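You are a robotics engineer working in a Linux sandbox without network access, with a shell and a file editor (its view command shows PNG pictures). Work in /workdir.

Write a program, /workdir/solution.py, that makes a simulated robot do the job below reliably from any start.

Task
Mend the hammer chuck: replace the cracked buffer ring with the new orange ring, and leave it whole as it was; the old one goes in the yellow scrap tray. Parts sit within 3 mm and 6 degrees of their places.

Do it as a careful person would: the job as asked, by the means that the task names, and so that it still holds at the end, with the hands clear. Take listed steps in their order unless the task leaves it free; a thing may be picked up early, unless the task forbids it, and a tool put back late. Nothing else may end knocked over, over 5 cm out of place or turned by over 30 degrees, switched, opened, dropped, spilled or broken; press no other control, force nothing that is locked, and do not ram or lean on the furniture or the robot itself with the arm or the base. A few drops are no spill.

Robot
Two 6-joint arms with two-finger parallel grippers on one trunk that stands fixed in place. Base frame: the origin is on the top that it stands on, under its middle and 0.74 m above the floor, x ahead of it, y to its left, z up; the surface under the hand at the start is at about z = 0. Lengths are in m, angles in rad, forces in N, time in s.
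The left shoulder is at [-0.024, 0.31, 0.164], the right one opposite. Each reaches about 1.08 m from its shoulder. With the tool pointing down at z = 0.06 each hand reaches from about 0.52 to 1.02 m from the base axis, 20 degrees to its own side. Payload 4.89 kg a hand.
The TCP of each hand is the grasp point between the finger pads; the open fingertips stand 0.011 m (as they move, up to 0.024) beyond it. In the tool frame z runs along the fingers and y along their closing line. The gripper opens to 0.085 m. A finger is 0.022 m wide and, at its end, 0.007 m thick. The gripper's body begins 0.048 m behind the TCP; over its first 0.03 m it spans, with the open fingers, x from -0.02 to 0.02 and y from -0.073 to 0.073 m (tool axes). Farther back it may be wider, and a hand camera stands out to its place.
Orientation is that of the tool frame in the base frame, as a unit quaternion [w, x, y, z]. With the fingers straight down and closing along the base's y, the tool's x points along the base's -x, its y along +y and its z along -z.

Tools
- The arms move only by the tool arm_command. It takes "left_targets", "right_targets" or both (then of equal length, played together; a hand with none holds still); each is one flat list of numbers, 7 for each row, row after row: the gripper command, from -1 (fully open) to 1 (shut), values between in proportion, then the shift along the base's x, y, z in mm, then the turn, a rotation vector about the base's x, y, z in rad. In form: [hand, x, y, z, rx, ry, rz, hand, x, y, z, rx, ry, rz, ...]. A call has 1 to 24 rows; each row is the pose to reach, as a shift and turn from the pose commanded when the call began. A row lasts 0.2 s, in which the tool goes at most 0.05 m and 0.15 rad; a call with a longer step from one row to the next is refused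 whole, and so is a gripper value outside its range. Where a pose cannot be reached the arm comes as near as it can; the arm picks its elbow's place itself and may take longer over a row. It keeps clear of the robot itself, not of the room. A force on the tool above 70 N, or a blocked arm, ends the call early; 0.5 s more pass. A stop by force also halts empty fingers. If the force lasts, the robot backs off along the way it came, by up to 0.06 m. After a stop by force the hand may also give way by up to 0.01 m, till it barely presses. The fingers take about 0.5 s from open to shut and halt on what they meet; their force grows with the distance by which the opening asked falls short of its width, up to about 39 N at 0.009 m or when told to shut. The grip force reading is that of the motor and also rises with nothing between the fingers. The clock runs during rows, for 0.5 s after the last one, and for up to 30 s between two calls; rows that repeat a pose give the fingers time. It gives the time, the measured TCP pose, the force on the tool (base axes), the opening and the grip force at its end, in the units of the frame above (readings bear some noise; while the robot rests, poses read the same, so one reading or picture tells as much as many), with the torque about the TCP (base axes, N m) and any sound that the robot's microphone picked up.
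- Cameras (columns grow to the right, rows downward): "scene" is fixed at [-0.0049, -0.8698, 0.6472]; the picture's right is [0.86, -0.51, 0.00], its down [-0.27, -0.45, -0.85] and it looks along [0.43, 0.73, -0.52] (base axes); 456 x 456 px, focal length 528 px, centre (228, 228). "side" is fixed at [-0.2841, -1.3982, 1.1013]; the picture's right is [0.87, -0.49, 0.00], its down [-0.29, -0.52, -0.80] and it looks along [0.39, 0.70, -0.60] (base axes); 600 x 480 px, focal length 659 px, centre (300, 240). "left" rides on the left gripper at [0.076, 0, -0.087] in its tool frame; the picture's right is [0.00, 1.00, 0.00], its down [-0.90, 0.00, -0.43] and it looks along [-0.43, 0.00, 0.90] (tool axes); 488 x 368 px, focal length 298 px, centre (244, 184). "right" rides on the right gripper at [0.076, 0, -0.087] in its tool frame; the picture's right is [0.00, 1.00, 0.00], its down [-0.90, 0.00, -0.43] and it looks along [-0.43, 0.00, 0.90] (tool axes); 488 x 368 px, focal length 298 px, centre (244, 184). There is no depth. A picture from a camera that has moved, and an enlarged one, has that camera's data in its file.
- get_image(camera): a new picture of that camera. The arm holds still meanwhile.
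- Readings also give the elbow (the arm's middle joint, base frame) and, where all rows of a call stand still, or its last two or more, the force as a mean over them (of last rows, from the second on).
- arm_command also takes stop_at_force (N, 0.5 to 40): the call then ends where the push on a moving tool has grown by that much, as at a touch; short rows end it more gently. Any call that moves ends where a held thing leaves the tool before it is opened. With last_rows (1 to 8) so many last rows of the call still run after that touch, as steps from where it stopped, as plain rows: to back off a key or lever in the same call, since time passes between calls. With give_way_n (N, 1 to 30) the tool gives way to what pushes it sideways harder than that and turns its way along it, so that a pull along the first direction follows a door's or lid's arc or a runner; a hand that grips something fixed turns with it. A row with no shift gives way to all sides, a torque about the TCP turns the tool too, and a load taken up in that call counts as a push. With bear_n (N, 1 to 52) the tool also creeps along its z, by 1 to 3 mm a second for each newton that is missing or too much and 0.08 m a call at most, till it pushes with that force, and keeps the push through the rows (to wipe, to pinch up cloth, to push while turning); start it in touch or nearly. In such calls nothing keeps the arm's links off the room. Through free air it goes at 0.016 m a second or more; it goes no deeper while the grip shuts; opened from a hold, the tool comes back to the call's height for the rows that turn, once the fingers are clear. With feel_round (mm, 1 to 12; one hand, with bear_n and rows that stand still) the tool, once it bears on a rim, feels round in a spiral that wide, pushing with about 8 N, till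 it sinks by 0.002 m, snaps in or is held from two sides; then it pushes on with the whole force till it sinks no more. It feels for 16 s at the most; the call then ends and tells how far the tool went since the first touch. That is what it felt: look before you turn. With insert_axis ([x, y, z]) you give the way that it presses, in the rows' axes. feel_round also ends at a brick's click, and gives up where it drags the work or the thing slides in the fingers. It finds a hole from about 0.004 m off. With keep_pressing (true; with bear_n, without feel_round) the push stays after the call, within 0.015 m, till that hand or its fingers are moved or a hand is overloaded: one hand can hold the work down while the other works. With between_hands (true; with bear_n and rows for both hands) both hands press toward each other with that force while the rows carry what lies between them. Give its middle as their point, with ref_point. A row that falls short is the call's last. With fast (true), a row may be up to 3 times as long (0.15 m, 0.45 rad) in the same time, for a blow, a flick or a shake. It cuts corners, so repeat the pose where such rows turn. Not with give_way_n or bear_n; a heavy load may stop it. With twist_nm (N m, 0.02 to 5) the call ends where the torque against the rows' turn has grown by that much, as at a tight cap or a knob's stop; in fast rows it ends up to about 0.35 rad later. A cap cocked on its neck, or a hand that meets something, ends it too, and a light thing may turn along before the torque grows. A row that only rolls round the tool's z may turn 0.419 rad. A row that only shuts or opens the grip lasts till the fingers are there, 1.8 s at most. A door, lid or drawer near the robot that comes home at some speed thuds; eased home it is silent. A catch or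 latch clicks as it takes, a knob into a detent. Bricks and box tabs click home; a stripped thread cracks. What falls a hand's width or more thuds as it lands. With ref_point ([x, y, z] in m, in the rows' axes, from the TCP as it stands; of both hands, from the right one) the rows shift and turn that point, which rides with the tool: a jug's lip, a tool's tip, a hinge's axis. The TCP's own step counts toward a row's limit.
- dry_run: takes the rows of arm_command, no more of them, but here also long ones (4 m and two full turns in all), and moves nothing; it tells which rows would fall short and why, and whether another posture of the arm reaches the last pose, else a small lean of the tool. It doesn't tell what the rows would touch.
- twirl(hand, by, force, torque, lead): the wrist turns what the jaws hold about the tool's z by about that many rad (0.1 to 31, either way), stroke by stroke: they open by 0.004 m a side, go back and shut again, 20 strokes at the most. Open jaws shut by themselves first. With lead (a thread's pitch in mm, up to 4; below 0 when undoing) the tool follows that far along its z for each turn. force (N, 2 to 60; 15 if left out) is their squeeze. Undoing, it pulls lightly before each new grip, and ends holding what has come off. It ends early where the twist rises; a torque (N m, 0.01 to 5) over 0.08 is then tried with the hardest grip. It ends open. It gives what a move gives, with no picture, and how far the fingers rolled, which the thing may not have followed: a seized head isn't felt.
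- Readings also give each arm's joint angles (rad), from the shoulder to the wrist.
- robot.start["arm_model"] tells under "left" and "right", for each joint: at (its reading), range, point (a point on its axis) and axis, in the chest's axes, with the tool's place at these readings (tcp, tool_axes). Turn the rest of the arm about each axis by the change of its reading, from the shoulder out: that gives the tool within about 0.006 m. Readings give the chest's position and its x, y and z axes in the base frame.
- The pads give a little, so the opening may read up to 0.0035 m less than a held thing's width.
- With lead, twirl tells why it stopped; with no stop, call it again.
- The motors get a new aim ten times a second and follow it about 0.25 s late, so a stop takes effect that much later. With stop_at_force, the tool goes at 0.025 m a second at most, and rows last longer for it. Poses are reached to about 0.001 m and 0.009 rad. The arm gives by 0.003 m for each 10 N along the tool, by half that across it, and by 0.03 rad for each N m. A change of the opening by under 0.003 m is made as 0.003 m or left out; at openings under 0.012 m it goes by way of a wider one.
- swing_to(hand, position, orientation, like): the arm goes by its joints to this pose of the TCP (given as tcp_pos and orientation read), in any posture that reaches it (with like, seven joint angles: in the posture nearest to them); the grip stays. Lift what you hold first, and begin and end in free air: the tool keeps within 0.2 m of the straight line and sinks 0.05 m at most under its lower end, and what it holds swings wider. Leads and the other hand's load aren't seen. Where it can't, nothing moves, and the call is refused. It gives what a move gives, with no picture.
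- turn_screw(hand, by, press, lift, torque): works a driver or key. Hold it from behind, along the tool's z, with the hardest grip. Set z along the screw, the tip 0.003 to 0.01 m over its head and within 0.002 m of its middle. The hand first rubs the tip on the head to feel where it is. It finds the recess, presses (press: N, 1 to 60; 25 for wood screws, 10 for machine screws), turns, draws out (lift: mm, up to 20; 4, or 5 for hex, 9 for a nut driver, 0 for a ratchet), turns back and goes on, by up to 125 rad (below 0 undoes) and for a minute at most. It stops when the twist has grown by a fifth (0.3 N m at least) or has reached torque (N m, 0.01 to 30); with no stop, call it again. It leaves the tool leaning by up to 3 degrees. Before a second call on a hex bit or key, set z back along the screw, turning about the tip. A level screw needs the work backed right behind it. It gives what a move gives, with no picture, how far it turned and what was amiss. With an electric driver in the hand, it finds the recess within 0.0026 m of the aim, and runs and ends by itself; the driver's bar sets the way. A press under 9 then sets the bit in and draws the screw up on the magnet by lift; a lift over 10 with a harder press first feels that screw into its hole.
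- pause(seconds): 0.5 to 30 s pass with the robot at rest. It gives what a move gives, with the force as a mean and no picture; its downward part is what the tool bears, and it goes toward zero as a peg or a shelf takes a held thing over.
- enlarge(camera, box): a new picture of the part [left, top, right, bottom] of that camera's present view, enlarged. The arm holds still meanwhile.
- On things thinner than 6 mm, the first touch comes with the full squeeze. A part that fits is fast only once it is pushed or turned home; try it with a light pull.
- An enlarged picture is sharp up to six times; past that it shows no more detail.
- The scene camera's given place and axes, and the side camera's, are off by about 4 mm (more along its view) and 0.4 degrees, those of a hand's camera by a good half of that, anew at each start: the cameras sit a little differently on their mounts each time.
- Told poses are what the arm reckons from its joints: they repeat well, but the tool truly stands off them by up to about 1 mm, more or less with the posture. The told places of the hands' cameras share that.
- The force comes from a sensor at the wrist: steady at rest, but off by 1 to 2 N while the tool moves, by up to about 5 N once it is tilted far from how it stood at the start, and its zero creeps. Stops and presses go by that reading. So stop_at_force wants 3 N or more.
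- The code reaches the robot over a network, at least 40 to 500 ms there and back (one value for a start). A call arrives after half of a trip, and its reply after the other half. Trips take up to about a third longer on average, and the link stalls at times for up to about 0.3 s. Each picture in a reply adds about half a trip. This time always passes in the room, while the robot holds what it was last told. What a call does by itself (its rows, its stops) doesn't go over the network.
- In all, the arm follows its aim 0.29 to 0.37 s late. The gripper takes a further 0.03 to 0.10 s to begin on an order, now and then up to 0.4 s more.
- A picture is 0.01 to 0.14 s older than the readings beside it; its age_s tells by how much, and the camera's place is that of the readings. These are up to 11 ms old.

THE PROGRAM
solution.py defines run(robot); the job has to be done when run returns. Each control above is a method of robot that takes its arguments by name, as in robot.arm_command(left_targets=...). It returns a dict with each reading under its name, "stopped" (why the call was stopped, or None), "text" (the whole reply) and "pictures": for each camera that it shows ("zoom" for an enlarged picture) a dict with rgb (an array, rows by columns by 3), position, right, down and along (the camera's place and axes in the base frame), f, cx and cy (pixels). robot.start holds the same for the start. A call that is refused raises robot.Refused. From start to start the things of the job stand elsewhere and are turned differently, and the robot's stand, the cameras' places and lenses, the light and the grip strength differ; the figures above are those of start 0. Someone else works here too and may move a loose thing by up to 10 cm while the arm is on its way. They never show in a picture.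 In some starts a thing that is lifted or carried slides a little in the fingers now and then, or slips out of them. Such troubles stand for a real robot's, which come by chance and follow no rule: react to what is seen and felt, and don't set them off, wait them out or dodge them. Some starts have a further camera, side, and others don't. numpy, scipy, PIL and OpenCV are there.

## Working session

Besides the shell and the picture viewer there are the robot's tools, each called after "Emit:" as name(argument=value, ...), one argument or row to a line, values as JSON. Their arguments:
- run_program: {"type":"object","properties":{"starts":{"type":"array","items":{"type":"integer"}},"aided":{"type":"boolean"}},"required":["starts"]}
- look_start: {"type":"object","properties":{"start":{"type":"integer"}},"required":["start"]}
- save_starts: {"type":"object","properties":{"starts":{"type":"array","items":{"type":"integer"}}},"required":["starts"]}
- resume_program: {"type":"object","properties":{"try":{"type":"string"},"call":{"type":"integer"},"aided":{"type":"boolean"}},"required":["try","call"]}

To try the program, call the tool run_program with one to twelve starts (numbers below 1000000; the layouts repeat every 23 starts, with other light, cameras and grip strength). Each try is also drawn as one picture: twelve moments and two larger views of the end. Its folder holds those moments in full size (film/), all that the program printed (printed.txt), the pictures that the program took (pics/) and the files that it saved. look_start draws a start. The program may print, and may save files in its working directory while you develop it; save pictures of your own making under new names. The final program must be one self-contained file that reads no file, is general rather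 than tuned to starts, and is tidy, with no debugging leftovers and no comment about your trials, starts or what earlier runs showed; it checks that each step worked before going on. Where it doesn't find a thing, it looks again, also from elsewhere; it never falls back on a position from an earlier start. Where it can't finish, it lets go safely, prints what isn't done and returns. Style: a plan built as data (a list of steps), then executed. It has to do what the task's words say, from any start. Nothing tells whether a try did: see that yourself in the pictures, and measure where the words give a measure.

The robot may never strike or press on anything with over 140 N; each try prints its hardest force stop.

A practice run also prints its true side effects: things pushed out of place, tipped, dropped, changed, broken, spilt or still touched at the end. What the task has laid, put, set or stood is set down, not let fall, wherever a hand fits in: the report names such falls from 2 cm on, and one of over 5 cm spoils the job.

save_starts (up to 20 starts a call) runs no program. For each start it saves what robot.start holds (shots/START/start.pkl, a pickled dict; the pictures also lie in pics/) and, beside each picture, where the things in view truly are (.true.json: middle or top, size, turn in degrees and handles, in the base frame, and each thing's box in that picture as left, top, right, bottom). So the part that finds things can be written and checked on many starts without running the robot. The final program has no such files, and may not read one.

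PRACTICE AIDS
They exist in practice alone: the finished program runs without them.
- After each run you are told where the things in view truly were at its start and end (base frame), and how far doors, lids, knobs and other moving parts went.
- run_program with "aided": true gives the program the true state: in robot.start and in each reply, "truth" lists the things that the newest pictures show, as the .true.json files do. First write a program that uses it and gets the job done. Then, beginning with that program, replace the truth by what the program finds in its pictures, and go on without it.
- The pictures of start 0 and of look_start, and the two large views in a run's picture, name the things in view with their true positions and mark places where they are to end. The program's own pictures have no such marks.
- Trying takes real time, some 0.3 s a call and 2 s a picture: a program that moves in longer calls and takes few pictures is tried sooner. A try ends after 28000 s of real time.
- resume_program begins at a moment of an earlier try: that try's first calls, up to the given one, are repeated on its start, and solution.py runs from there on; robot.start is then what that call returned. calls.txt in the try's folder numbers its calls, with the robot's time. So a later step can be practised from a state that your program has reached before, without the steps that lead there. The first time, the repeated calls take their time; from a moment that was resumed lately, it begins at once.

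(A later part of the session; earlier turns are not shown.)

```bash
cd /workdir && ls && cat build.sh && wc -l src/*.py && cat src/c_job.py
```

```text
base.py
body.py
build.sh
calib0.pkl
calib1.pkl
cap1.py
clean.py
e1.py
e2.py
e3.py
e4.py
e40.py
e41.py
e42.py
e43.py
e5.py
e6.py
e7.py
e8.py
ed.py
exp.py
exp2.py
exp3.py
exp_old.py
final_v1.py
fitprof.py
holds.py
lay.py
m.png
mont.py
off.py
pic.py
picks.py
pics
prof.py
reach8.py
rep.py
rig.py
runs
shots
slips.py
solution.py
src
src_v1
src_v2
src_v3
start0
stats.py
stats2.py
t1.py
t2.py
t3.py
t4.py
t5.py
t7.py
t8.py
t9.py
tips.py
tips2.py
#!/bin/bash
cd /workdir; cat src/a_vision.py src/b_arm.py src/c_job.py > clean.py
if [ "$1" = final ]; then cp clean.py solution.py; else cat clean.py src/z_debug.py > solution.py; fi
python3 -c "import ast;ast.parse(open('/workdir/solution.py').read())"; wc -l solution.py
  356 src/a_vision.py
  277 src/b_arm.py
  763 src/c_job.py
   55 src/z_debug.py
   23 src/z_drop.py
 1474 total


# ---------------------------------------------------------------- the job

YAWS = np.arange(-np.pi, np.pi, np.pi / 12)
LEANS = np.r_[0, np.linspace(*LEAN_RANGE, 11)]
WORK_AREA = lattice((0.36, 0.6, 0), 0.004) + [0.24, -0.27, 0]
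LOOKOUTS = ((0.36, -0.12, -1.2), (0.36, -0.3, 0), (0.36, -0.5, 0), (0.36, -0.1, 0.3), (0.36, -0.4, -1.6),
            (0.36, -0.3, 1.2), (0.15, 0, -1.8), (0.15, -0.15, 1.8))   # x, y and yaw of the hand
LOOK_AHEAD = 0.05   # a held part no longer hides what is under it once the hand is this far beyond
ATTEMPTS = 20       # at one step
SEARCHES = 3        # in vain, before a thing is given up


class Job:
    def __init__(self, robot):
        self.robot = robot
        self.arms = [Arm(robot, side) for side in ("right", "left")]
        self.arm = self.arms[1]         # the one at work
        self.parked = []
        self.fixed_cameras = [name for name in ("scene", "side") if name in robot.start["pictures"]]
        self.bench = Bench()
        self.stack = list(ASSEMBLED)    # what is known to be seated on the chuck, bottom first
        self.where = {}                 # pose of each thing's foot, as last known
        self.unsure = set()             # things that have to be looked for again
        self.misses = []                # (name, pose) where a thing was looked at closely, and was not
        self.snapped = set()            # push fits that were heard to go home
        self.obstacles = []             # posts where the fingers met something during this step
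        self.stance = np.eye(4)         # the tool pose last chosen to grip or to deliver in
        self.failed = []                # those in which this step went wrong
        self.held = None                # the part in the hand
        self.hold = None                # its pose in the tool's axes
        self.unturned = 0.0             # the hand's yaw at which it is turned as it was at first
        self.turned = dict.fromkeys(MOVED, 0.0)   # how far each part was turned when it was last let go

    # ------------------------------------------------------------ where things are

    def model(self, name):
        return model_of(tuple(self.stack) if name == "barrel" else (name,))

    def middle(self, name):
        return place(self.where[name], self.model(name).middle)

    def from_spindle(self, name):
        return np.linalg.norm((self.middle(name) - self.middle("barrel"))[:2])

    def on_spindle(self, name):
        return self.from_spindle(name) < 0.012

    def in_tray(self, point):
        return "tray" in self.where and all(np.abs(place(np.linalg.inv(self.where["tray"]), point)[:2]) < (0.05, 0.035))

    def floor_under(self, point):
        return np.array([*point[:2], TRAY_FLOOR if self.in_tray(point) else 0])

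    def has_arrived(self, name, goal):
        if goal == "spindle":
            return name in self.stack and (name in self.snapped or not PARTS[name].snaps)
        low = self.where[name][2, 3] < 0.02
        if goal == "tray":
            return low and self.in_tray(self.middle(name))
        return (low and self.where[name][2, 2] > 0.99 and self.from_spindle(name) > 0.095
                and not self.in_tray(self.middle(name)))

    def record(self, name, frame):
        """Note where a thing is; the chuck takes its parts along."""
        if name == "barrel":
            if name in self.where:
                for part in [part for part in self.where if part != name and self.on_spindle(part)]:
                    self.where[part] = shifted(self.where[part], frame[:3, 3] - self.where[name][:3, 3])
            self.where.update({part: shifted(frame, UP * PARTS[part].seat) for part in self.stack})
            for arm in self.arms:
                arm.mind(frame[:3, 3])
        self.where[name] = frame
        self.unsure.discard(name)

    def posts(self, *but):
        """Upright cylinders (x, y, radius, top) round everything known, but for the named things."""
        posts = self.obstacles + [post for arm in self.arms for post in arm.posts()[:1 if arm is self.arm else 2]]
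        for name in self.where.keys() - {*but, self.held}:
            frame, part = self.where[name], PARTS[name]
            if name == "barrel":
                posts += [(*frame[:2, 3], *size) for size in ((0.06, 0.012), (0.04, 0.05), (0.015, part.height))]
            elif name == "tray":
                posts += [(*place(frame, np.array([x, y, 0]))[:2], 0.025, part.height)
                          for x in (-0.038, 0, 0.038) for y in (-0.023, 0.023)]
            else:
                points, middle = place(frame, self.model(name).edges), self.middle(name)
                posts.append((*middle[:2], np.linalg.norm((points - middle)[:, :2], axis=1).max(), points[:, 2].max()))
        return np.array(posts)

    # ------------------------------------------------------------ looking

    def mount_of(self, camera):
        mounts = [arm.mount for arm in self.arms if arm.side == camera and arm.mount is not None]
        return mounts[0] if mounts else np.eye(4)

    def picture(self, camera=None):
        camera = camera or self.arm.side
        picture = Picture(self.robot.get_image(camera=camera)["pictures"][camera], camera, self.mount_of(camera))
        if camera not in self.fixed_cameras:
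            self.bench.note(picture)
        return picture

    def close_up(self, picture, model, frame, margin):
        """An enlarged picture of a model at this pose; the picture itself if that is out of view."""
        middle = place(frame, model.middle)
        pixels = picture.project(place(frame, model.edges))
        border = margin * picture.scale(middle)
        box = np.clip([pixels.min(0) - border, pixels.max(0) + border], 0, picture.size).astype(int)
        if (box[1] - box[0]).min() < 20:
            return picture
        reply = self.robot.enlarge(camera=picture.camera, box=box.ravel().tolist())
        return Picture(reply["pictures"]["zoom"], picture.camera, self.mount_of(picture.camera), picture.bench)

    def misjudgements(self):
        """The shifts in height at which things may appear in the hand camera, until it is calibrated."""
        return np.outer((-0.007, 0, 0.007) if self.arm.mount is None else (0,), UP)

    def sight(self, name, picture, guess):
        """Measure a thing that lies within a finger's width of a guess, maybe propped on something."""
        model = self.model(name)
        zoom = self.close_up(picture, model, guess, 0.022)
        floor, shifts = place(guess, model.middle) * [1, 1, 0], lattice((0.024, 0.024, 0), 0.0015)
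        frames = [model.lying(floor + rise, rest) for rest in rests(name) for rise in self.misjudgements()]
        frames = zoom.scan(model, frames, shifts)
        if not frames:
            return None
        lies_flat = name != "tray" and abs(frames[0][2, 2]) > 0.9
        best = zoom.fit(model, frames[0], () if lies_flat else [UP])
        if name in MOVED and best.shape < 0.72:
            slants = np.arange(0.2, np.pi / 2 if PARTS[name].two_faced else np.pi, 0.28)
            fits = [zoom.fit(model, frame, frame[:3, :2].T) for slant in slants
                    for frame in zoom.scan(model, [model.lying(floor, tilt) for tilt in tilts(slant, 20)], shifts)]
            best = max([fit for fit in fits if fit.shape > best.shape + 0.06] or [best], key=lambda fit: fit.score)
        if best.shape < 0.5 or best.score < (0.38 if name in MOVED else 0.22):
            return None
        if best.shape < 0.62 and PARTS[name].drab and picture.camera not in self.fixed_cameras:
            middle = place(best.frame, model.middle)
            on_fingers = picture.project(middle)[1] > 0.55 * picture.size[1]
            if on_fingers or not self.bench.is_open(middle, self.posts(name)):
                return None
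        return best

    def settled(self, name, sighting):
        """The sighted pose, moved along the line of sight onto the floor if it is about that low;
        None if the thing cannot be at such a height, and so is something of another size."""
        model, eye = self.model(name), sighting.eye[:3, 3]
        middle = place(sighting.frame, model.middle)
        floor = self.floor_under(middle) if name != "tray" else middle * [1, 1, 0]
        height = sighting.frame[2, 3] - model.lying(floor, sighting.frame[:3, :3])[2, 3]
        distance = np.linalg.norm(middle - eye)
        doubt = 0.003 + 0.06 * distance ** 2 + self.misjudgements().max()
        if abs(height) < doubt * (1 if name in MOVED else 2):
            return shifted(sighting.frame, (middle - eye) * height / (eye[2] - middle[2]))
        return sighting.frame if 0 < height < 0.035 and name in MOVED else None

    def spot(self, name, picture, guess):
        sighting = self.sight(name, picture, guess)
        frame = sighting and self.settled(name, sighting)
        if frame is not None:
            self.record(name, frame)
        return frame is not None

    def candidates(self, name, picture):
        """The poses at which a thing seems to lie anywhere in a picture, the likeliest first."""
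        model = self.model(name)
        frames = [model.lying(np.zeros(3), rest) for rest in rests(name)]
        sightings = [self.sight(name, picture, guess) for guess in picture.scan(model, frames, WORK_AREA, count=3)]
        frames = [self.settled(name, seen) for seen in sorted(filter(None, sightings), key=lambda seen: -seen.score)]
        return [frame for frame in frames if frame is not None and not self.is_phantom(name, frame)]

    def is_phantom(self, name, frame):
        """Whether a place has misled more than once; a drawing or a shadow may look like the thing."""
        return sum(other == name and np.linalg.norm((miss - frame)[:2, 3]) < 0.045 for other, miss in self.misses) > 1

    def spot_anywhere(self, name, picture):
        frames = self.candidates(name, picture)
        if frames:
            self.record(name, frames[0])
        return bool(frames)

    def sight_on_spindle(self, name, zoom, chuck):
        """The best fit of a part that is threaded on the spindle at any height, or perched on its tip."""
        tip, model = PARTS["barrel"].height, model_of((name,), ("barrel",))
        heights = np.arange(PARTS[name].seat - 0.012, tip + 0.003, 0.001)
        fits = [zoom.fit(model, guess, slide=UP) for guess in zoom.scan(model, [chuck], heights[:, None] * UP)]
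        if fits and fits[0].shape > 0.62 and fits[0].frame[2, 3] < chuck[2, 3] + tip - 0.015:
            return fits[0]
        fits += [zoom.fit(model, fit.frame, np.eye(3)[:2]) for fit in fits]
        model = self.model(name)
        frames = [model.centred(chuck[:3, 3] + UP * (tip + 0.002), tilt)
                  for tilt in [np.eye(3), *tilts(0.2), *tilts(0.4), *tilts(0.65)]]
        fits += [zoom.fit(model, guess, np.eye(3)[:2])
                 for guess in zoom.scan(model, frames, lattice((0.008, 0.008, 0.012), 0.002))]
        centred = [fit for fit in fits if np.linalg.norm((place(fit.frame, model.middle) - chuck[:3, 3])[:2]) < 0.011]
        return max(centred, key=lambda fit: fit.score, default=None)

    def spot_on_spindle(self, name, picture):
        """Measure the chuck and a part on its spindle, which counts to the stack if it is seated."""
        part, below = PARTS[name], [other for other in self.stack if other != name]
        model = model_of(tuple(below), (name,))
        zoom = self.close_up(picture, model_of((*below, name)), self.where["barrel"], 0.016)
        frames = [shifted(self.where["barrel"], rise) for rise in self.misjudgements()]
        guesses = zoom.scan(model, frames, lattice((0.015, 0.015, 0), 0.001))
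        chuck = guesses and zoom.fit(model, guesses[0])
        if not chuck or chuck.shape < 0.55 or self.settled("barrel", chuck) is None:
            self.unsure.add("barrel")
            return False
        self.stack = below
        self.record("barrel", self.settled("barrel", chuck))
        seen = self.sight_on_spindle(name, zoom, chuck.frame)
        if not seen or seen.shape < 0.45 or seen.colour < 0.4 or part.drab and seen.score < 0.47:
            return False
        frame = shifted(seen.frame, self.where["barrel"][:3, 3] - chuck.frame[:3, 3])
        if abs(frame[2, 3] - self.where["barrel"][2, 3] - part.seat) < 0.003 and frame[2, 2] > 0.995:
            self.stack.append(name)
            frame = shifted(self.where["barrel"], UP * part.seat)
        self.record(name, frame)
        return True

    def measure(self, name):
        """Measure a thing from where the hand is; tells whether it is in view."""
        picture = self.picture()
        self.unsure.add(name)
        if name in MOVED and self.on_spindle(name):
            return self.spot_on_spindle(name, picture)
        return self.spot(name, picture, self.where[name]) or self.spot_anywhere(name, picture)

    def go_over(self, name, height):
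        """Bring a hand's camera over a thing: that of the arm at work, unless the other gets much nearer."""
        point = self.middle(name)
        views = {arm: arm.over(pose(point, attitude(arm.posture(pose(point, DOWN))[0])), height)
                 for arm in self.by_turn()}
        self.take_over(min(views, key=lambda arm: np.linalg.norm((views[arm][:3, 3] - point)[:2]) // 0.04))
        self.arm.travel(views[self.arm])

    def lookouts(self):
        """Bring the hand camera to one place after another from which it overlooks the bench."""
        for x, y, yaw in LOOKOUTS:
            frame = self.arm.over(pose([x, y, 0], attitude(yaw)), SURVEY_HEIGHT)
            if self.arm.reaches(frame) and self.arm.can_go(frame):
                self.arm.travel(frame)
                yield self.picture()

    def overviews(self):
        """Pictures from every camera, and from one place after another."""
        yield from map(self.picture, self.fixed_cameras)
        for arm in self.by_turn():
            self.take_over(arm)
            yield from self.lookouts()

    def search(self, name):
        """Look for a thing everywhere, and make sure of it from above."""
        for picture in self.overviews():
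            for frame in self.candidates(name, picture):
< truncated lines 327-518 >
...e > 0.105)
        cost = (distance - 5 * np.minimum(room, 0.045))[usable]
        for point in self.bench.points[usable][np.argsort(cost)]:
            heights = [point + [x, y, z] for x, y in ((0.012, 0), (-0.012, 0), (0, -0.012)) for z in (0.02, 0.15)]
            if all(arm.reaches(pose(p, attitude(arm.posture(pose(p, DOWN))[0]))) for arm in arms for p in heights):
                yield point

    # ------------------------------------------------------------ handling

    def by_turn(self):
        return sorted((arm for arm in self.arms if not arm.folded), key=lambda arm: arm is not self.arm)

    def take_over(self, arm):
        """Let this arm work; the other one keeps out of its way."""
        for other in self.arms:
            if other is not arm and other not in self.parked:
                other.park()
        self.arm, self.parked = arm, [other for other in self.arms if other is not arm]

    def bringers(self, name, goal):
        """The arms that can take a part to its goal."""
        into = "barrel" if goal == "spindle" else goal
        arms = [arm for arm in self.by_turn()
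                if goal == "bench" or self.ways(arm, name, self.deliveries(name, goal, arm), into)]
        if not arms:
            self.unsure.add(into)
            raise Trouble(f"neither hand can get to the {goal}")
        return arms

    def pick(self, name, firmly):
        """Grip a part and lift it. A soft one is squashed only once it is clear, and only if firmly."""
        arm, part = self.arm, PARTS[name]
        arm.jaws(2 * part.radius + 0.014)
        _, above, low = self.approach(name, name, lambda: self.grips(name))
        on_spindle, before = self.on_spindle(name), self.middle(name)
        if not on_spindle:
            self.reach_down(above, 0.005)
            if not self.measure(name) or np.linalg.norm(self.middle(name) - before) > 0.005:
                raise Trouble("it is no longer under the hand")
            low = shifted(low, (self.middle(name) - before) * [1, 1, 0])
        arm.glide(at_height(low, above[2, 3]))
        self.reach_down(low, 0.003)
        share = 1 if not on_spindle else 0.2 if len(self.failed) > 1 else 0   # an oval ring binds on the spindle
        self.grip(name, part.grip - share * part.snug)
        if on_spindle:
            self.draw_off(low)
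        arm.rise()
        carrying = 0 if firmly else part.grip - part.snug
        if carrying < arm.opening:
            arm.jaws(carrying)
        self.look_in_hand()

    def grip(self, name, opening):
        arm, part = self.arm, PARTS[name]
        unloaded = arm.force
        arm.jaws(opening)
        if not -0.005 - part.snug < arm.width - 2 * part.radius < 0.005:
            arm.jaws(2 * part.radius + 0.014)
            raise Trouble("the fingers did not close on it")
        uneven = (arm.force - unloaded) @ arm.tool[:3, 1]
        if part.snug and self.on_spindle(name) and abs(uneven) > 1:   # a light grip needs both fingers to bear
            arm.glide(shifted(arm.tool, arm.tool[:3, 1] * np.clip(uneven / RUBBER_STIFFNESS, -0.002, 0.002)))
        self.held, self.hold = name, np.linalg.inv(arm.tool) @ self.where[name]
        self.unturned = yaw_and_tilt(arm.tool)[0] - self.turned[name]
        self.stack = [other for other in self.stack if other != name]
        self.snapped.discard(name)

    def pulls_clear(self, force):
        """Pull the held part up off the spindle. If it sticks or the chuck comes along, go back down."""
        arm, low = self.arm, self.arm.tool
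        if not arm.feel(at_height(low, TRAVEL_HEIGHT), force) and arm.force[2] > -7:
            return True
        arm.feel(low, 20)
        return False

    def draw_off(self, low):
        """Take the held part off the spindle, gripping again a little higher if it does not come."""
        name, part, opening = self.held, PARTS[self.held], self.arm.opening
        for higher in (0.002, 0.004, None):
            if self.pulls_clear(part.push):
                return
            self.held = None
            self.arm.jaws(2 * part.radius + 0.014)
            if higher:
                self.arm.glide(shifted(low, UP * higher))
                self.grip(name, opening)
        raise Trouble("it sticks on the spindle")

    def reach_down(self, goal, step):
        """Lower the open hand; where the fingers meet something, they keep away for the rest of the step."""
        arm = self.arm
        if arm.feel(goal, 7, step) and arm.tool[2, 3] > goal[2, 3] + 0.003:
            tips = place(arm.tool, np.array([[0, side * (arm.opening / 2 + 0.007), FINGER_REACH] for side in (-1, 1)]))
            self.obstacles += [(x, y, 0.001, z) for x, y, z in tips if z < 0.05]
            raise Trouble("the fingers met something on the way down")

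    def at_spindle(self):
        """Whether the fingers are down round the spindle, where they may have closed on the chuck itself."""
        x, y, z = self.arm.tool[:3, 3] - self.where["barrel"][:3, 3]
        return np.hypot(x, y) < 0.04 and z < PARTS["barrel"].height + FINGER_REACH + 0.003

    def fingers_empty(self):
        return self.arm.width < PARTS[self.held].radius

    def check_hold(self):
        """See that the part sits well enough in the fingers to be threaded on."""
        self.look_in_hand()
        if abs(self.upright_lean()) > 0.12 or self.hold[2, 3] > PARTS[self.held].depth + 0.005:
            raise Trouble("it sits badly in the fingers")

    def let_go(self, wider=0.012):
        """Open the fingers and lift them clear."""
        name, self.held = self.held, None
        self.where[name] = self.arm.tool @ self.hold
        self.turned[name] = yaw_and_tilt(self.arm.tool)[0] - self.unturned
        self.arm.jaws(2 * PARTS[name].radius + wider)
        self.arm.rise()

    def lower(self, way, floor):
        """Go down a way till the held part rests, and let it go there."""
        arm, (hover, above, low) = self.arm, way
        arm.glide(hover)
        if not arm.feel(above, 8, 0.005):
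            arm.feel(off_the_floor(shifted(low, -UP * 0.008), floor - 0.002), 4, 0.002)
        if arm.tool[2, 3] > low[2, 3] + 0.018:
            self.obstacles.append((*low[:2, 3], 0.01, 0.001))
            raise Trouble("something lies where it was to be set down")
        self.let_go(0.012 if floor == 0 else 0.008)

    def set_aside(self, arms):
        """Put the held part on a bare place that these arms reach; look round for more if there is none."""
        name = self.held
        for slack in (4, 4, np.inf):
            tried = []
            for point in self.free_spots(name, arms):
                if len(tried) < 10 and all(np.linalg.norm(point - other) > 0.03 for other in tried):
                    tried.append(point)
                    try:
                        view, way = self.choose(name, self.settings(name, point, slack))
                    except Trouble:
                        continue
                    self.arm.travel(view)
                    if self.bench.confirm(self.picture(), point, PARTS[name].radius + 0.01):
                        return self.lower(way, 0)
            list(self.lookouts())
        raise Trouble("there is no free place on the bench")

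    def discard(self):
        name = self.held
        way = self.approach("tray", name, lambda: self.deliveries(name, "tray", self.arm), "tray")
        self.unsure.add("tray")
        self.lower(way, TRAY_FLOOR)

    def slide_on(self):
        """Thread the held part onto the spindle and press it onto its seat."""
        arm, name, part = self.arm, self.held, PARTS[self.held]
        self.check_hold()
        low = self.approach("barrel", name, lambda: self.deliveries(name, "spindle", arm), "barrel")[-1]
        self.check_hold()
        rotation = attitude(yaw_and_tilt(low)[0], self.upright_lean() * (abs(self.upright_lean()) > 0.03))
        tip = self.where["barrel"][:3, 3] + UP * PARTS["barrel"].height
        poised = pose(tip + UP * 0.008 - rotation @ self.hold[:3, 3], rotation)
        if not arm.reaches(poised):
            raise Trouble("it sits badly in the fingers")
        for goal in (at_height(poised, TRAVEL_HEIGHT), poised, poised):
            arm.glide(goal)
        if part.snug:
            with suppress(Slipped):   # the tip pushes it deeper into the fingers, which then let it round out
                arm.feel(shifted(poised, -UP * 0.019), 12, 0.002)
            arm.jaws(part.grip)
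        if part.grip:
            self.work_over(tip)
            arm.jaws(0)
        if arm.width < 2 * part.radius - 0.005:
            self.let_go()
        else:
            self.press_down(tip)

    def work_over(self, tip):
        """Coax a lightly held part over the spindle's tip, till its middle is past. Off to the side
        it tips towards its overhang; off along the closing line it stays behind, level."""
        arm, middle = self.arm, self.model(self.held).middle
        nudges, before = [0.001, -0.002, 0.003], self.hold[2, 3]
        for _ in range(9):
            self.look_in_hand()
            part = arm.tool @ self.hold
            to_go = place(part, middle)[2] - tip[2] + 0.0055
            slant = np.linalg.norm(part[:2, 2])
            if to_go < 0.0015 and slant < 0.075:
                return
            if slant > 0.4 or self.hold[2, 3] < 0.01:
                break
            if slant > 0.06:
                aside = -unit(part[:3, 2] * [1, 1, 0]) * min(0.012 * slant, 0.002)
            elif before - self.hold[2, 3] > 0.0025 and nudges:
                aside = nudges.pop(0) * arm.tool[:3, 1]
            else:
                aside = np.zeros(3)
            step = np.clip(to_go, 0.002, 0.004 if aside.any() else 0.006 + max(0, part[2, 3] - tip[2]))
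            before = self.hold[2, 3]
            arm.follow([shifted(arm.tool, aside - UP * down) for down in np.linspace(0, step, 8)], stop_at_force=6)
        raise Trouble("it does not go over the tip of the spindle")

    def press_down(self, tip):
        """Push the held part down the spindle and let it go; a hard one that stays on top is taken back."""
        arm, name, part = self.arm, self.held, PARTS[self.held]
        arm.heard_snap = False
        seated = self.where["barrel"][2, 3] + part.seat + max(self.hold[2, 3], FINGER_REACH)
        beyond = seated - 0.006 - 0.0005 * part.push
        touched = arm.feel(at_height(arm.tool, beyond), part.push, 0.002)
        if arm.tool[2, 3] > seated + 0.006 and not part.grip:
            arm.follow([arm.tool] * 2, bear_n=10, feel_round=3)
            touched = arm.feel(at_height(arm.tool, beyond), part.push, 0.002)
            on_top = place(arm.tool @ self.hold, self.model(name).middle)[2] > tip[2] - 0.008
            if on_top and self.pulls_clear(10):
                raise Trouble("it does not slide onto the spindle")
        if not touched:
            raise Trouble("the spindle was not under it")
        self.let_go()
        if arm.heard_snap:
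            self.snapped.add(name)

    def carry(self, name, goal):
        """Take a part one leg nearer to its goal: by way of the bench if one hand cannot do it all."""
        grips = self.grips(name)
        takers = {arm: ways[0][0] for arm in self.by_turn() if (ways := self.ways(arm, name, grips))}
        if not takers:
            self.obstacles = []
            raise Trouble("neither hand can get to it")
        bringers = self.bringers(name, goal)
        arm = min(takers, key=lambda arm: takers[arm] + 4 * (arm is not self.arm) + 20 * (arm not in bringers))
        self.take_over(arm)
        self.pick(name, firmly=goal != "spindle" or arm not in bringers)
        if arm not in bringers:
            self.set_aside([arm, bringers[0]])
        elif goal == "tray":
            self.discard()
        elif goal == "bench":
            self.set_aside([arm])
        else:
            self.slide_on()

    def empty_hand(self):
        """Lift the hand clear, and set down what it may still be holding after a mishap."""
        arm = self.arm
        if self.held and self.at_spindle() and (arm.width < SPINDLE_WIDTH + 0.004 or not self.pulls_clear(8)):
            self.let_go()
        arm.rise()
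        if self.held:
            arm.jaws(0)
            if self.fingers_empty():
                return self.let_go()
            with suppress(Trouble):
                self.look_in_hand()
            self.set_aside([arm])

    def bring(self, name, goal):
        """Do one step of the plan, and see that it is done."""
        self.obstacles, self.failed, self.misses, searches = [], [], [], 0
        for attempt in range(ATTEMPTS):
            try:
                if attempt:
                    self.empty_hand()
                    for thing in sorted(self.unsure & {"barrel", "tray"}) + [name]:
                        self.locate(thing)
                    if self.has_arrived(name, goal):
                        return
                self.carry(name, goal)
            except Trouble as trouble:
                print(f"{name}: {trouble}")
                self.failed.append(self.stance)
                searches += isinstance(trouble, Missing)
                if searches == SEARCHES:
                    break
        raise Trouble(f"the {name} could not be brought to the {goal}")

    def survey(self):
        """Find the chuck, the new ring and the tray, and map the bench round them."""
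        for name in ("barrel", "orange ring", "tray"):
            any(self.spot_anywhere(name, self.picture(camera)) for camera in self.fixed_cameras)
        if "barrel" not in self.where:
            self.search("barrel")

        def reached(arm):
            needs = (("barrel", TRAVEL_HEIGHT, 3), ("orange ring", 0.02, 1), ("tray", 0.03, 1))
            return sum(weight * arm.reaches(pose(self.where[name][:3, 3] + UP * height, DOWN))
                       for name, height, weight in needs if name in self.where)

        self.take_over(max(self.arms, key=reached))
        for picture in islice(self.lookouts(), 3):
            for name in {"orange ring", "tray"} - self.where.keys():
                self.spot_anywhere(name, picture)
        for name in {"orange ring", "tray"} - self.where.keys():
            self.search(name)

    def finish(self):
        """Set down whatever is still held, and take the hand clear."""
        for _ in range(3):
            try:
                self.empty_hand()
                return self.arm.rise(SURVEY_HEIGHT)
            except Trouble as trouble:
                print(f"The hand could not be taken clear: {trouble}")


def run(robot):
    job, steps = Job(robot), list(PLAN)
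    try:
        job.survey()
        while steps:
            job.bring(*steps[0])
            steps.pop(0)
        print("The chuck is mended and the cracked ring lies in the scrap tray.")
    except Trouble as trouble:
        print(f"Stopped: {trouble}. Not done:", ", ".join(f"{name} to the {goal}" for name, goal in steps))
    job.finish()
```

```bash
cd /workdir && sed -n 243,445p src/c_job.py
```

```text
                self.arm.travel(frame)
                yield self.picture()

    def overviews(self):
        """Pictures from every camera, and from one place after another."""
        yield from map(self.picture, self.fixed_cameras)
        for arm in self.by_turn():
            self.take_over(arm)
            yield from self.lookouts()

    def search(self, name):
        """Look for a thing everywhere, and make sure of it from above."""
        for picture in self.overviews():
            for frame in self.candidates(name, picture):
                self.record(name, frame)
                with suppress(Trouble):
                    self.go_over(name, SURVEY_HEIGHT)
                    if self.measure(name):
                        return
                self.misses.append((name, frame))
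        self.unsure.add(name)
        self.misses = []
        raise Missing(f"the {name} is nowhere to be seen")

    def locate(self, name):
        """Measure a thing. If it is not in view, look at the spindle, round it, and then everywhere."""
        if self.measure(name):
            return
        for _ in range(2 if name in MOVED else 0):
            if "barrel" in self.unsure:
                self.locate("barrel")
            self.go_over("barrel", TRAVEL_HEIGHT)
            picture = self.picture()
            if self.spot_on_spindle(name, picture) or self.spot_anywhere(name, picture):
                return
            if "barrel" not in self.unsure:
                break
        self.search(name)

    def calibrate(self, name):
        """Find how the hand camera sits on its mount, from views of one thing from all round."""
        arm, model, views = self.arm, self.model(name), []
        heading = arm.posture(arm.tool)[0]
        for offset, beyond in ((0, 0), (-1.1, 0.05), (-2.3, 0), (1.1, 0.05), (2.3, 0)):
            frame = arm.over(pose(self.middle(name) + turn(UP * (heading + offset)) @ [beyond, 0, 0],
                                  attitude(heading + offset)))
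            if arm.reaches(frame) and clearance([frame], arm.opening, self.posts()) > 0.01 and arm.can_go(frame):
                arm.travel(frame)
                views.append(self.sight(name, self.picture(), self.where[name]))
        views = [view for view in views if view]
        if len(views) < 2:
            raise Trouble(f"the {name} could not be seen from several sides")
        seen = [place(np.linalg.inv(view.eye) @ view.frame, model.middle) for view in views]

        def misses(x):
            mount = pose(x[:3], turn(x[3:6]))
            return [point - place(np.linalg.inv(view.eye @ mount), x[6:]) for view, point in zip(views, seen)]

        def weighted(x):
            sideways = [(miss - 0.8 * ray * (miss @ ray)) / 0.0003 for miss, ray in zip(misses(x), map(unit, seen))]
            return np.r_[np.ravel(sideways), x[:3] / 0.003, x[3:6] / 0.005, (x[8] - self.middle(name)[2]) / 0.0007]

        solution = least_squares(weighted, np.r_[np.zeros(6), self.middle(name)], loss="soft_l1", x_scale=1e-3).x
        if np.abs(weighted(solution)[:-7]).max() > 5:
            raise Trouble(f"the {name} moved while it was measured")
        arm.mount = pose(solution[:3], turn(solution[3:6]))

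    def look_in_hand(self):
        """Measure how the part sits between the fingers, which may have squashed it to an oval."""
        if self.fingers_empty():
            raise Slipped("the fingers are empty")
        picture, tool = self.picture(), self.arm.tool
        model, part = self.model(self.held), PARTS[self.held]
        expected = tool @ self.hold
        narrowed = min(self.arm.width / (2 * part.radius), 1) if part.grip else 1
        oval = np.eye(3) + (narrowed - 1) * np.outer(self.hold[1, :3], self.hold[1, :3])
        for leans, reach in (((0, -0.15, 0.15, -0.35, 0.35), 0.012), (np.arange(-8, 9) * 0.2, 0.024)):
            rotations = [turn(lean * tool[:3, 1]) @ expected[:3, :3] @ oval for lean in leans]
            frames = [model.centred(place(expected, model.middle), rotation) for rotation in rotations]
            zoom = self.close_up(picture, model, expected, reach)
            shifts = lattice((0.012, 0, reach), 0.001) @ tool[:3, :3].T
            guesses = [best for frame in frames for best in zoom.scan(model, [frame], shifts)]
            guesses.append(expected @ pose(0, oval))
            seen = max((zoom.fit(model, guess, [tool[:3, 1]]) for guess in guesses), key=lambda fit: fit.score)
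            if seen.shape > 0.5 and seen.colour > 0.35:
                hold = np.linalg.inv(tool) @ seen.frame @ pose(0, np.linalg.inv(oval))
                if place(hold, model.edges)[:, 2].min() < FINGER_REACH + 0.004:
                    self.hold = hold
                    return
        raise Trouble("it is not seen between the fingers")

    # ------------------------------------------------------------ choosing how to stand

    def upright_lean(self):
        """The lean of the tool at which the held part stands upright."""
        return wrap(np.pi - np.arctan2(self.hold[0, 2], self.hold[2, 2]))

    def grips(self, name):
        """Tool poses that grip a part, each with a cost."""
        part, frame = PARTS[name], self.where[name]
        axis, floor = frame[:3, 2], self.floor_under(frame[:3, 3])[2]
        slant, towards = np.arccos(np.clip(axis[2], -1, 1)), np.arctan2(axis[1], axis[0])
        pads = place(frame, UP * (part.depth - PAD)) if slant < 0.45 else self.middle(name)
        if self.on_spindle(name):
            stances = [(towards + yaw, 0) for yaw in YAWS]
        elif slant < 0.45:
            stances = [(towards + yaw, lean) for yaw in YAWS for lean in (0, -0.15, 0.15, -0.3, 0.3, 0.5)]
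        elif slant > 3:
            stances = [(yaw, lean) for yaw in YAWS for lean in (0, *LEAN_RANGE)]
        else:
            stances = [(yaw, lean) for yaw in (towards, towards + np.pi) for lean in LEANS]

        def cost(yaw, lean):
            along_x, _, along_z = axis @ attitude(yaw, lean)
            upright = wrap(np.pi - np.arctan2(along_x, along_z))
            return (3 * (lean != 0) + 4 * abs(lean) + 20 * np.sin(slant) * abs(np.sin(yaw - towards))
                    + toppling(part, upright - np.clip(upright, *LEAN_RANGE)))

        return [(off_the_floor(pose(pads - PAD * attitude(*stance)[:, 2], attitude(*stance)), floor), cost(*stance))
                for stance in stances]

    def lowered(self, name, point, rotation):
        """The tool pose, turned like this, at which the held part rests on a point."""
        hold = self.hold if self.held else pose(UP * PARTS[name].depth, DOWN)
        frame = self.model(name).lying(point, rotation @ hold[:3, :3])
        return off_the_floor(frame @ np.linalg.inv(hold), point[2])

    def settings(self, name, point, slack):
        """Tool poses that set the held part on the bench as upright as can be, or worse by some slack."""
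        upright = self.upright_lean()
        costs = {lean: toppling(PARTS[name], wrap(upright - lean)) + 4 * abs(lean)
                 for lean in ([upright] if abs(upright) < 0.35 else LEANS)}
        return [(self.lowered(name, point, attitude(yaw, lean)), cost) for lean, cost in costs.items()
                if cost <= min(costs.values()) + slack for yaw in self.unturned + YAWS]

    def deliveries(self, name, goal, arm):
        """Tool poses that bring a part onto its seat on the spindle, or onto the tray's floor."""
        if goal == "spindle":
            seat = self.where["barrel"][:3, 3] + UP * (PARTS[name].seat + PARTS[name].depth)
            return [(pose(seat, attitude(yaw)), 0) for yaw in self.unturned + YAWS]
        tray = self.where["tray"]
        lengthwise = np.arctan2(tray[1, 0], tray[0, 0])
        across = unit(np.cross(tray[:3, 3] - arm.shoulder, UP))
        return [(self.lowered(name, self.floor_under(place(tray, np.array([along, 0, 0]))),
                              attitude(lengthwise + side, tilt=tilt * across)), 10 * abs(tilt) + 250 * abs(along))
                for side in (-np.pi / 2, np.pi / 2) for tilt in np.arange(-6, 7) * 0.06 for along in (0, -0.012, 0.012)]

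    def failures(self, tool):
        """How often this step went wrong at about this tool pose."""
        return sum(np.allclose(tool[:3, :3], other[:3, :3], atol=0.3)
                   and np.allclose(tool[:2, 3], other[:2, 3], atol=0.025) for other in self.failed)

    def ways(self, arm, name, options, into=None):
        """For the options that an arm can take, the best first: a cost, where to look from, and the way down."""
        onto_spindle = into == "barrel" or into is None and self.held is None and self.on_spindle(name)
        known = self.posts(name, into, *(self.stack if onto_spindle else ()))
        strangers = self.bench.strangers(self.posts())
        opening = 2 * PARTS[name].radius + 0.014
        handiest = self.unturned if self.held else yaw_and_tilt(arm.tool)[0]
        ways = []
        for low, cost in options:
            above = at_height(low, TRAVEL_HEIGHT if onto_spindle else low[2, 3] + 0.05)
            if not (arm.reaches(low) and arm.reaches(above)):
                continue
            hover, yaw = arm.over(low), yaw_and_tilt(low)[0]
            ahead = -hover[:3, 0] * (LOOK_AHEAD if self.held else 0)
            wanted = pose(at_height(low, TRAVEL_HEIGHT)[:3, 3] + ahead, hover[:3, :3])
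            view = arm.over(wanted)
            gap = clearance([low, above, (above + hover) / 2, hover, view], opening, known)
            if gap > 0.001 and arm.reaches(hover) and arm.reaches(view):
                near = strangers[np.linalg.norm(strangers[:, :2] - low[:2, 3], axis=1) < 0.3]
                cost += (200 * max(0, 0.025 - gap) + 60 * np.clip(0.02 - clearance([low], opening, near), 0, 0.05)
                         + 50 * np.linalg.norm(view - wanted) + 4 * self.failures(low)
                         + 0.25 * abs(wrap(yaw - arm.posture(low)[0])) + 0.5 * abs(wrap(yaw - handiest)))
                ways.append((cost, view, [hover, above, low]))
        return sorted(ways, key=lambda way: way[0])

    def choose(self, name, options, into=None):
        for _, view, way in self.ways(self.arm, name, options, into)[:25]:
            if self.arm.can_go(view, way):
                self.stance = way[-1]
                return view, way
        raise Trouble(f"the {self.arm.side} hand finds no way to get there")

    def approach(self, target, name, options, into=None):
        """Go over the target and measure it, again and again till it stays put. Gives the way down."""
        for _ in range(5):
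            view, way = self.choose(name, options(), into)
            self.arm.travel(view)
            before = self.where[target]
            if not self.measure(target):
                self.misses.append((target, before))
                raise Trouble(f"the {target} is not where it was")
            shift = self.where[target][:3, 3] - before[:3, 3]
            turned = np.abs(self.where[target][:3, :3] - before[:3, :3]).max()
            if np.linalg.norm(shift) < 0.006 and turned < 0.06:
                if self.arm.mount is not None or self.held:
                    return [shifted(way[0], shift * [1, 1, 0])] + [shifted(frame, shift) for frame in way[1:]]
                self.calibrate("barrel" if self.on_spindle(target) else target)
        raise Trouble(f"the {target} could not be measured at rest")

    def free_spots(self, name, arms):
        """Bare places near the chuck, with room for the part and the fingers, that these arms reach."""
```

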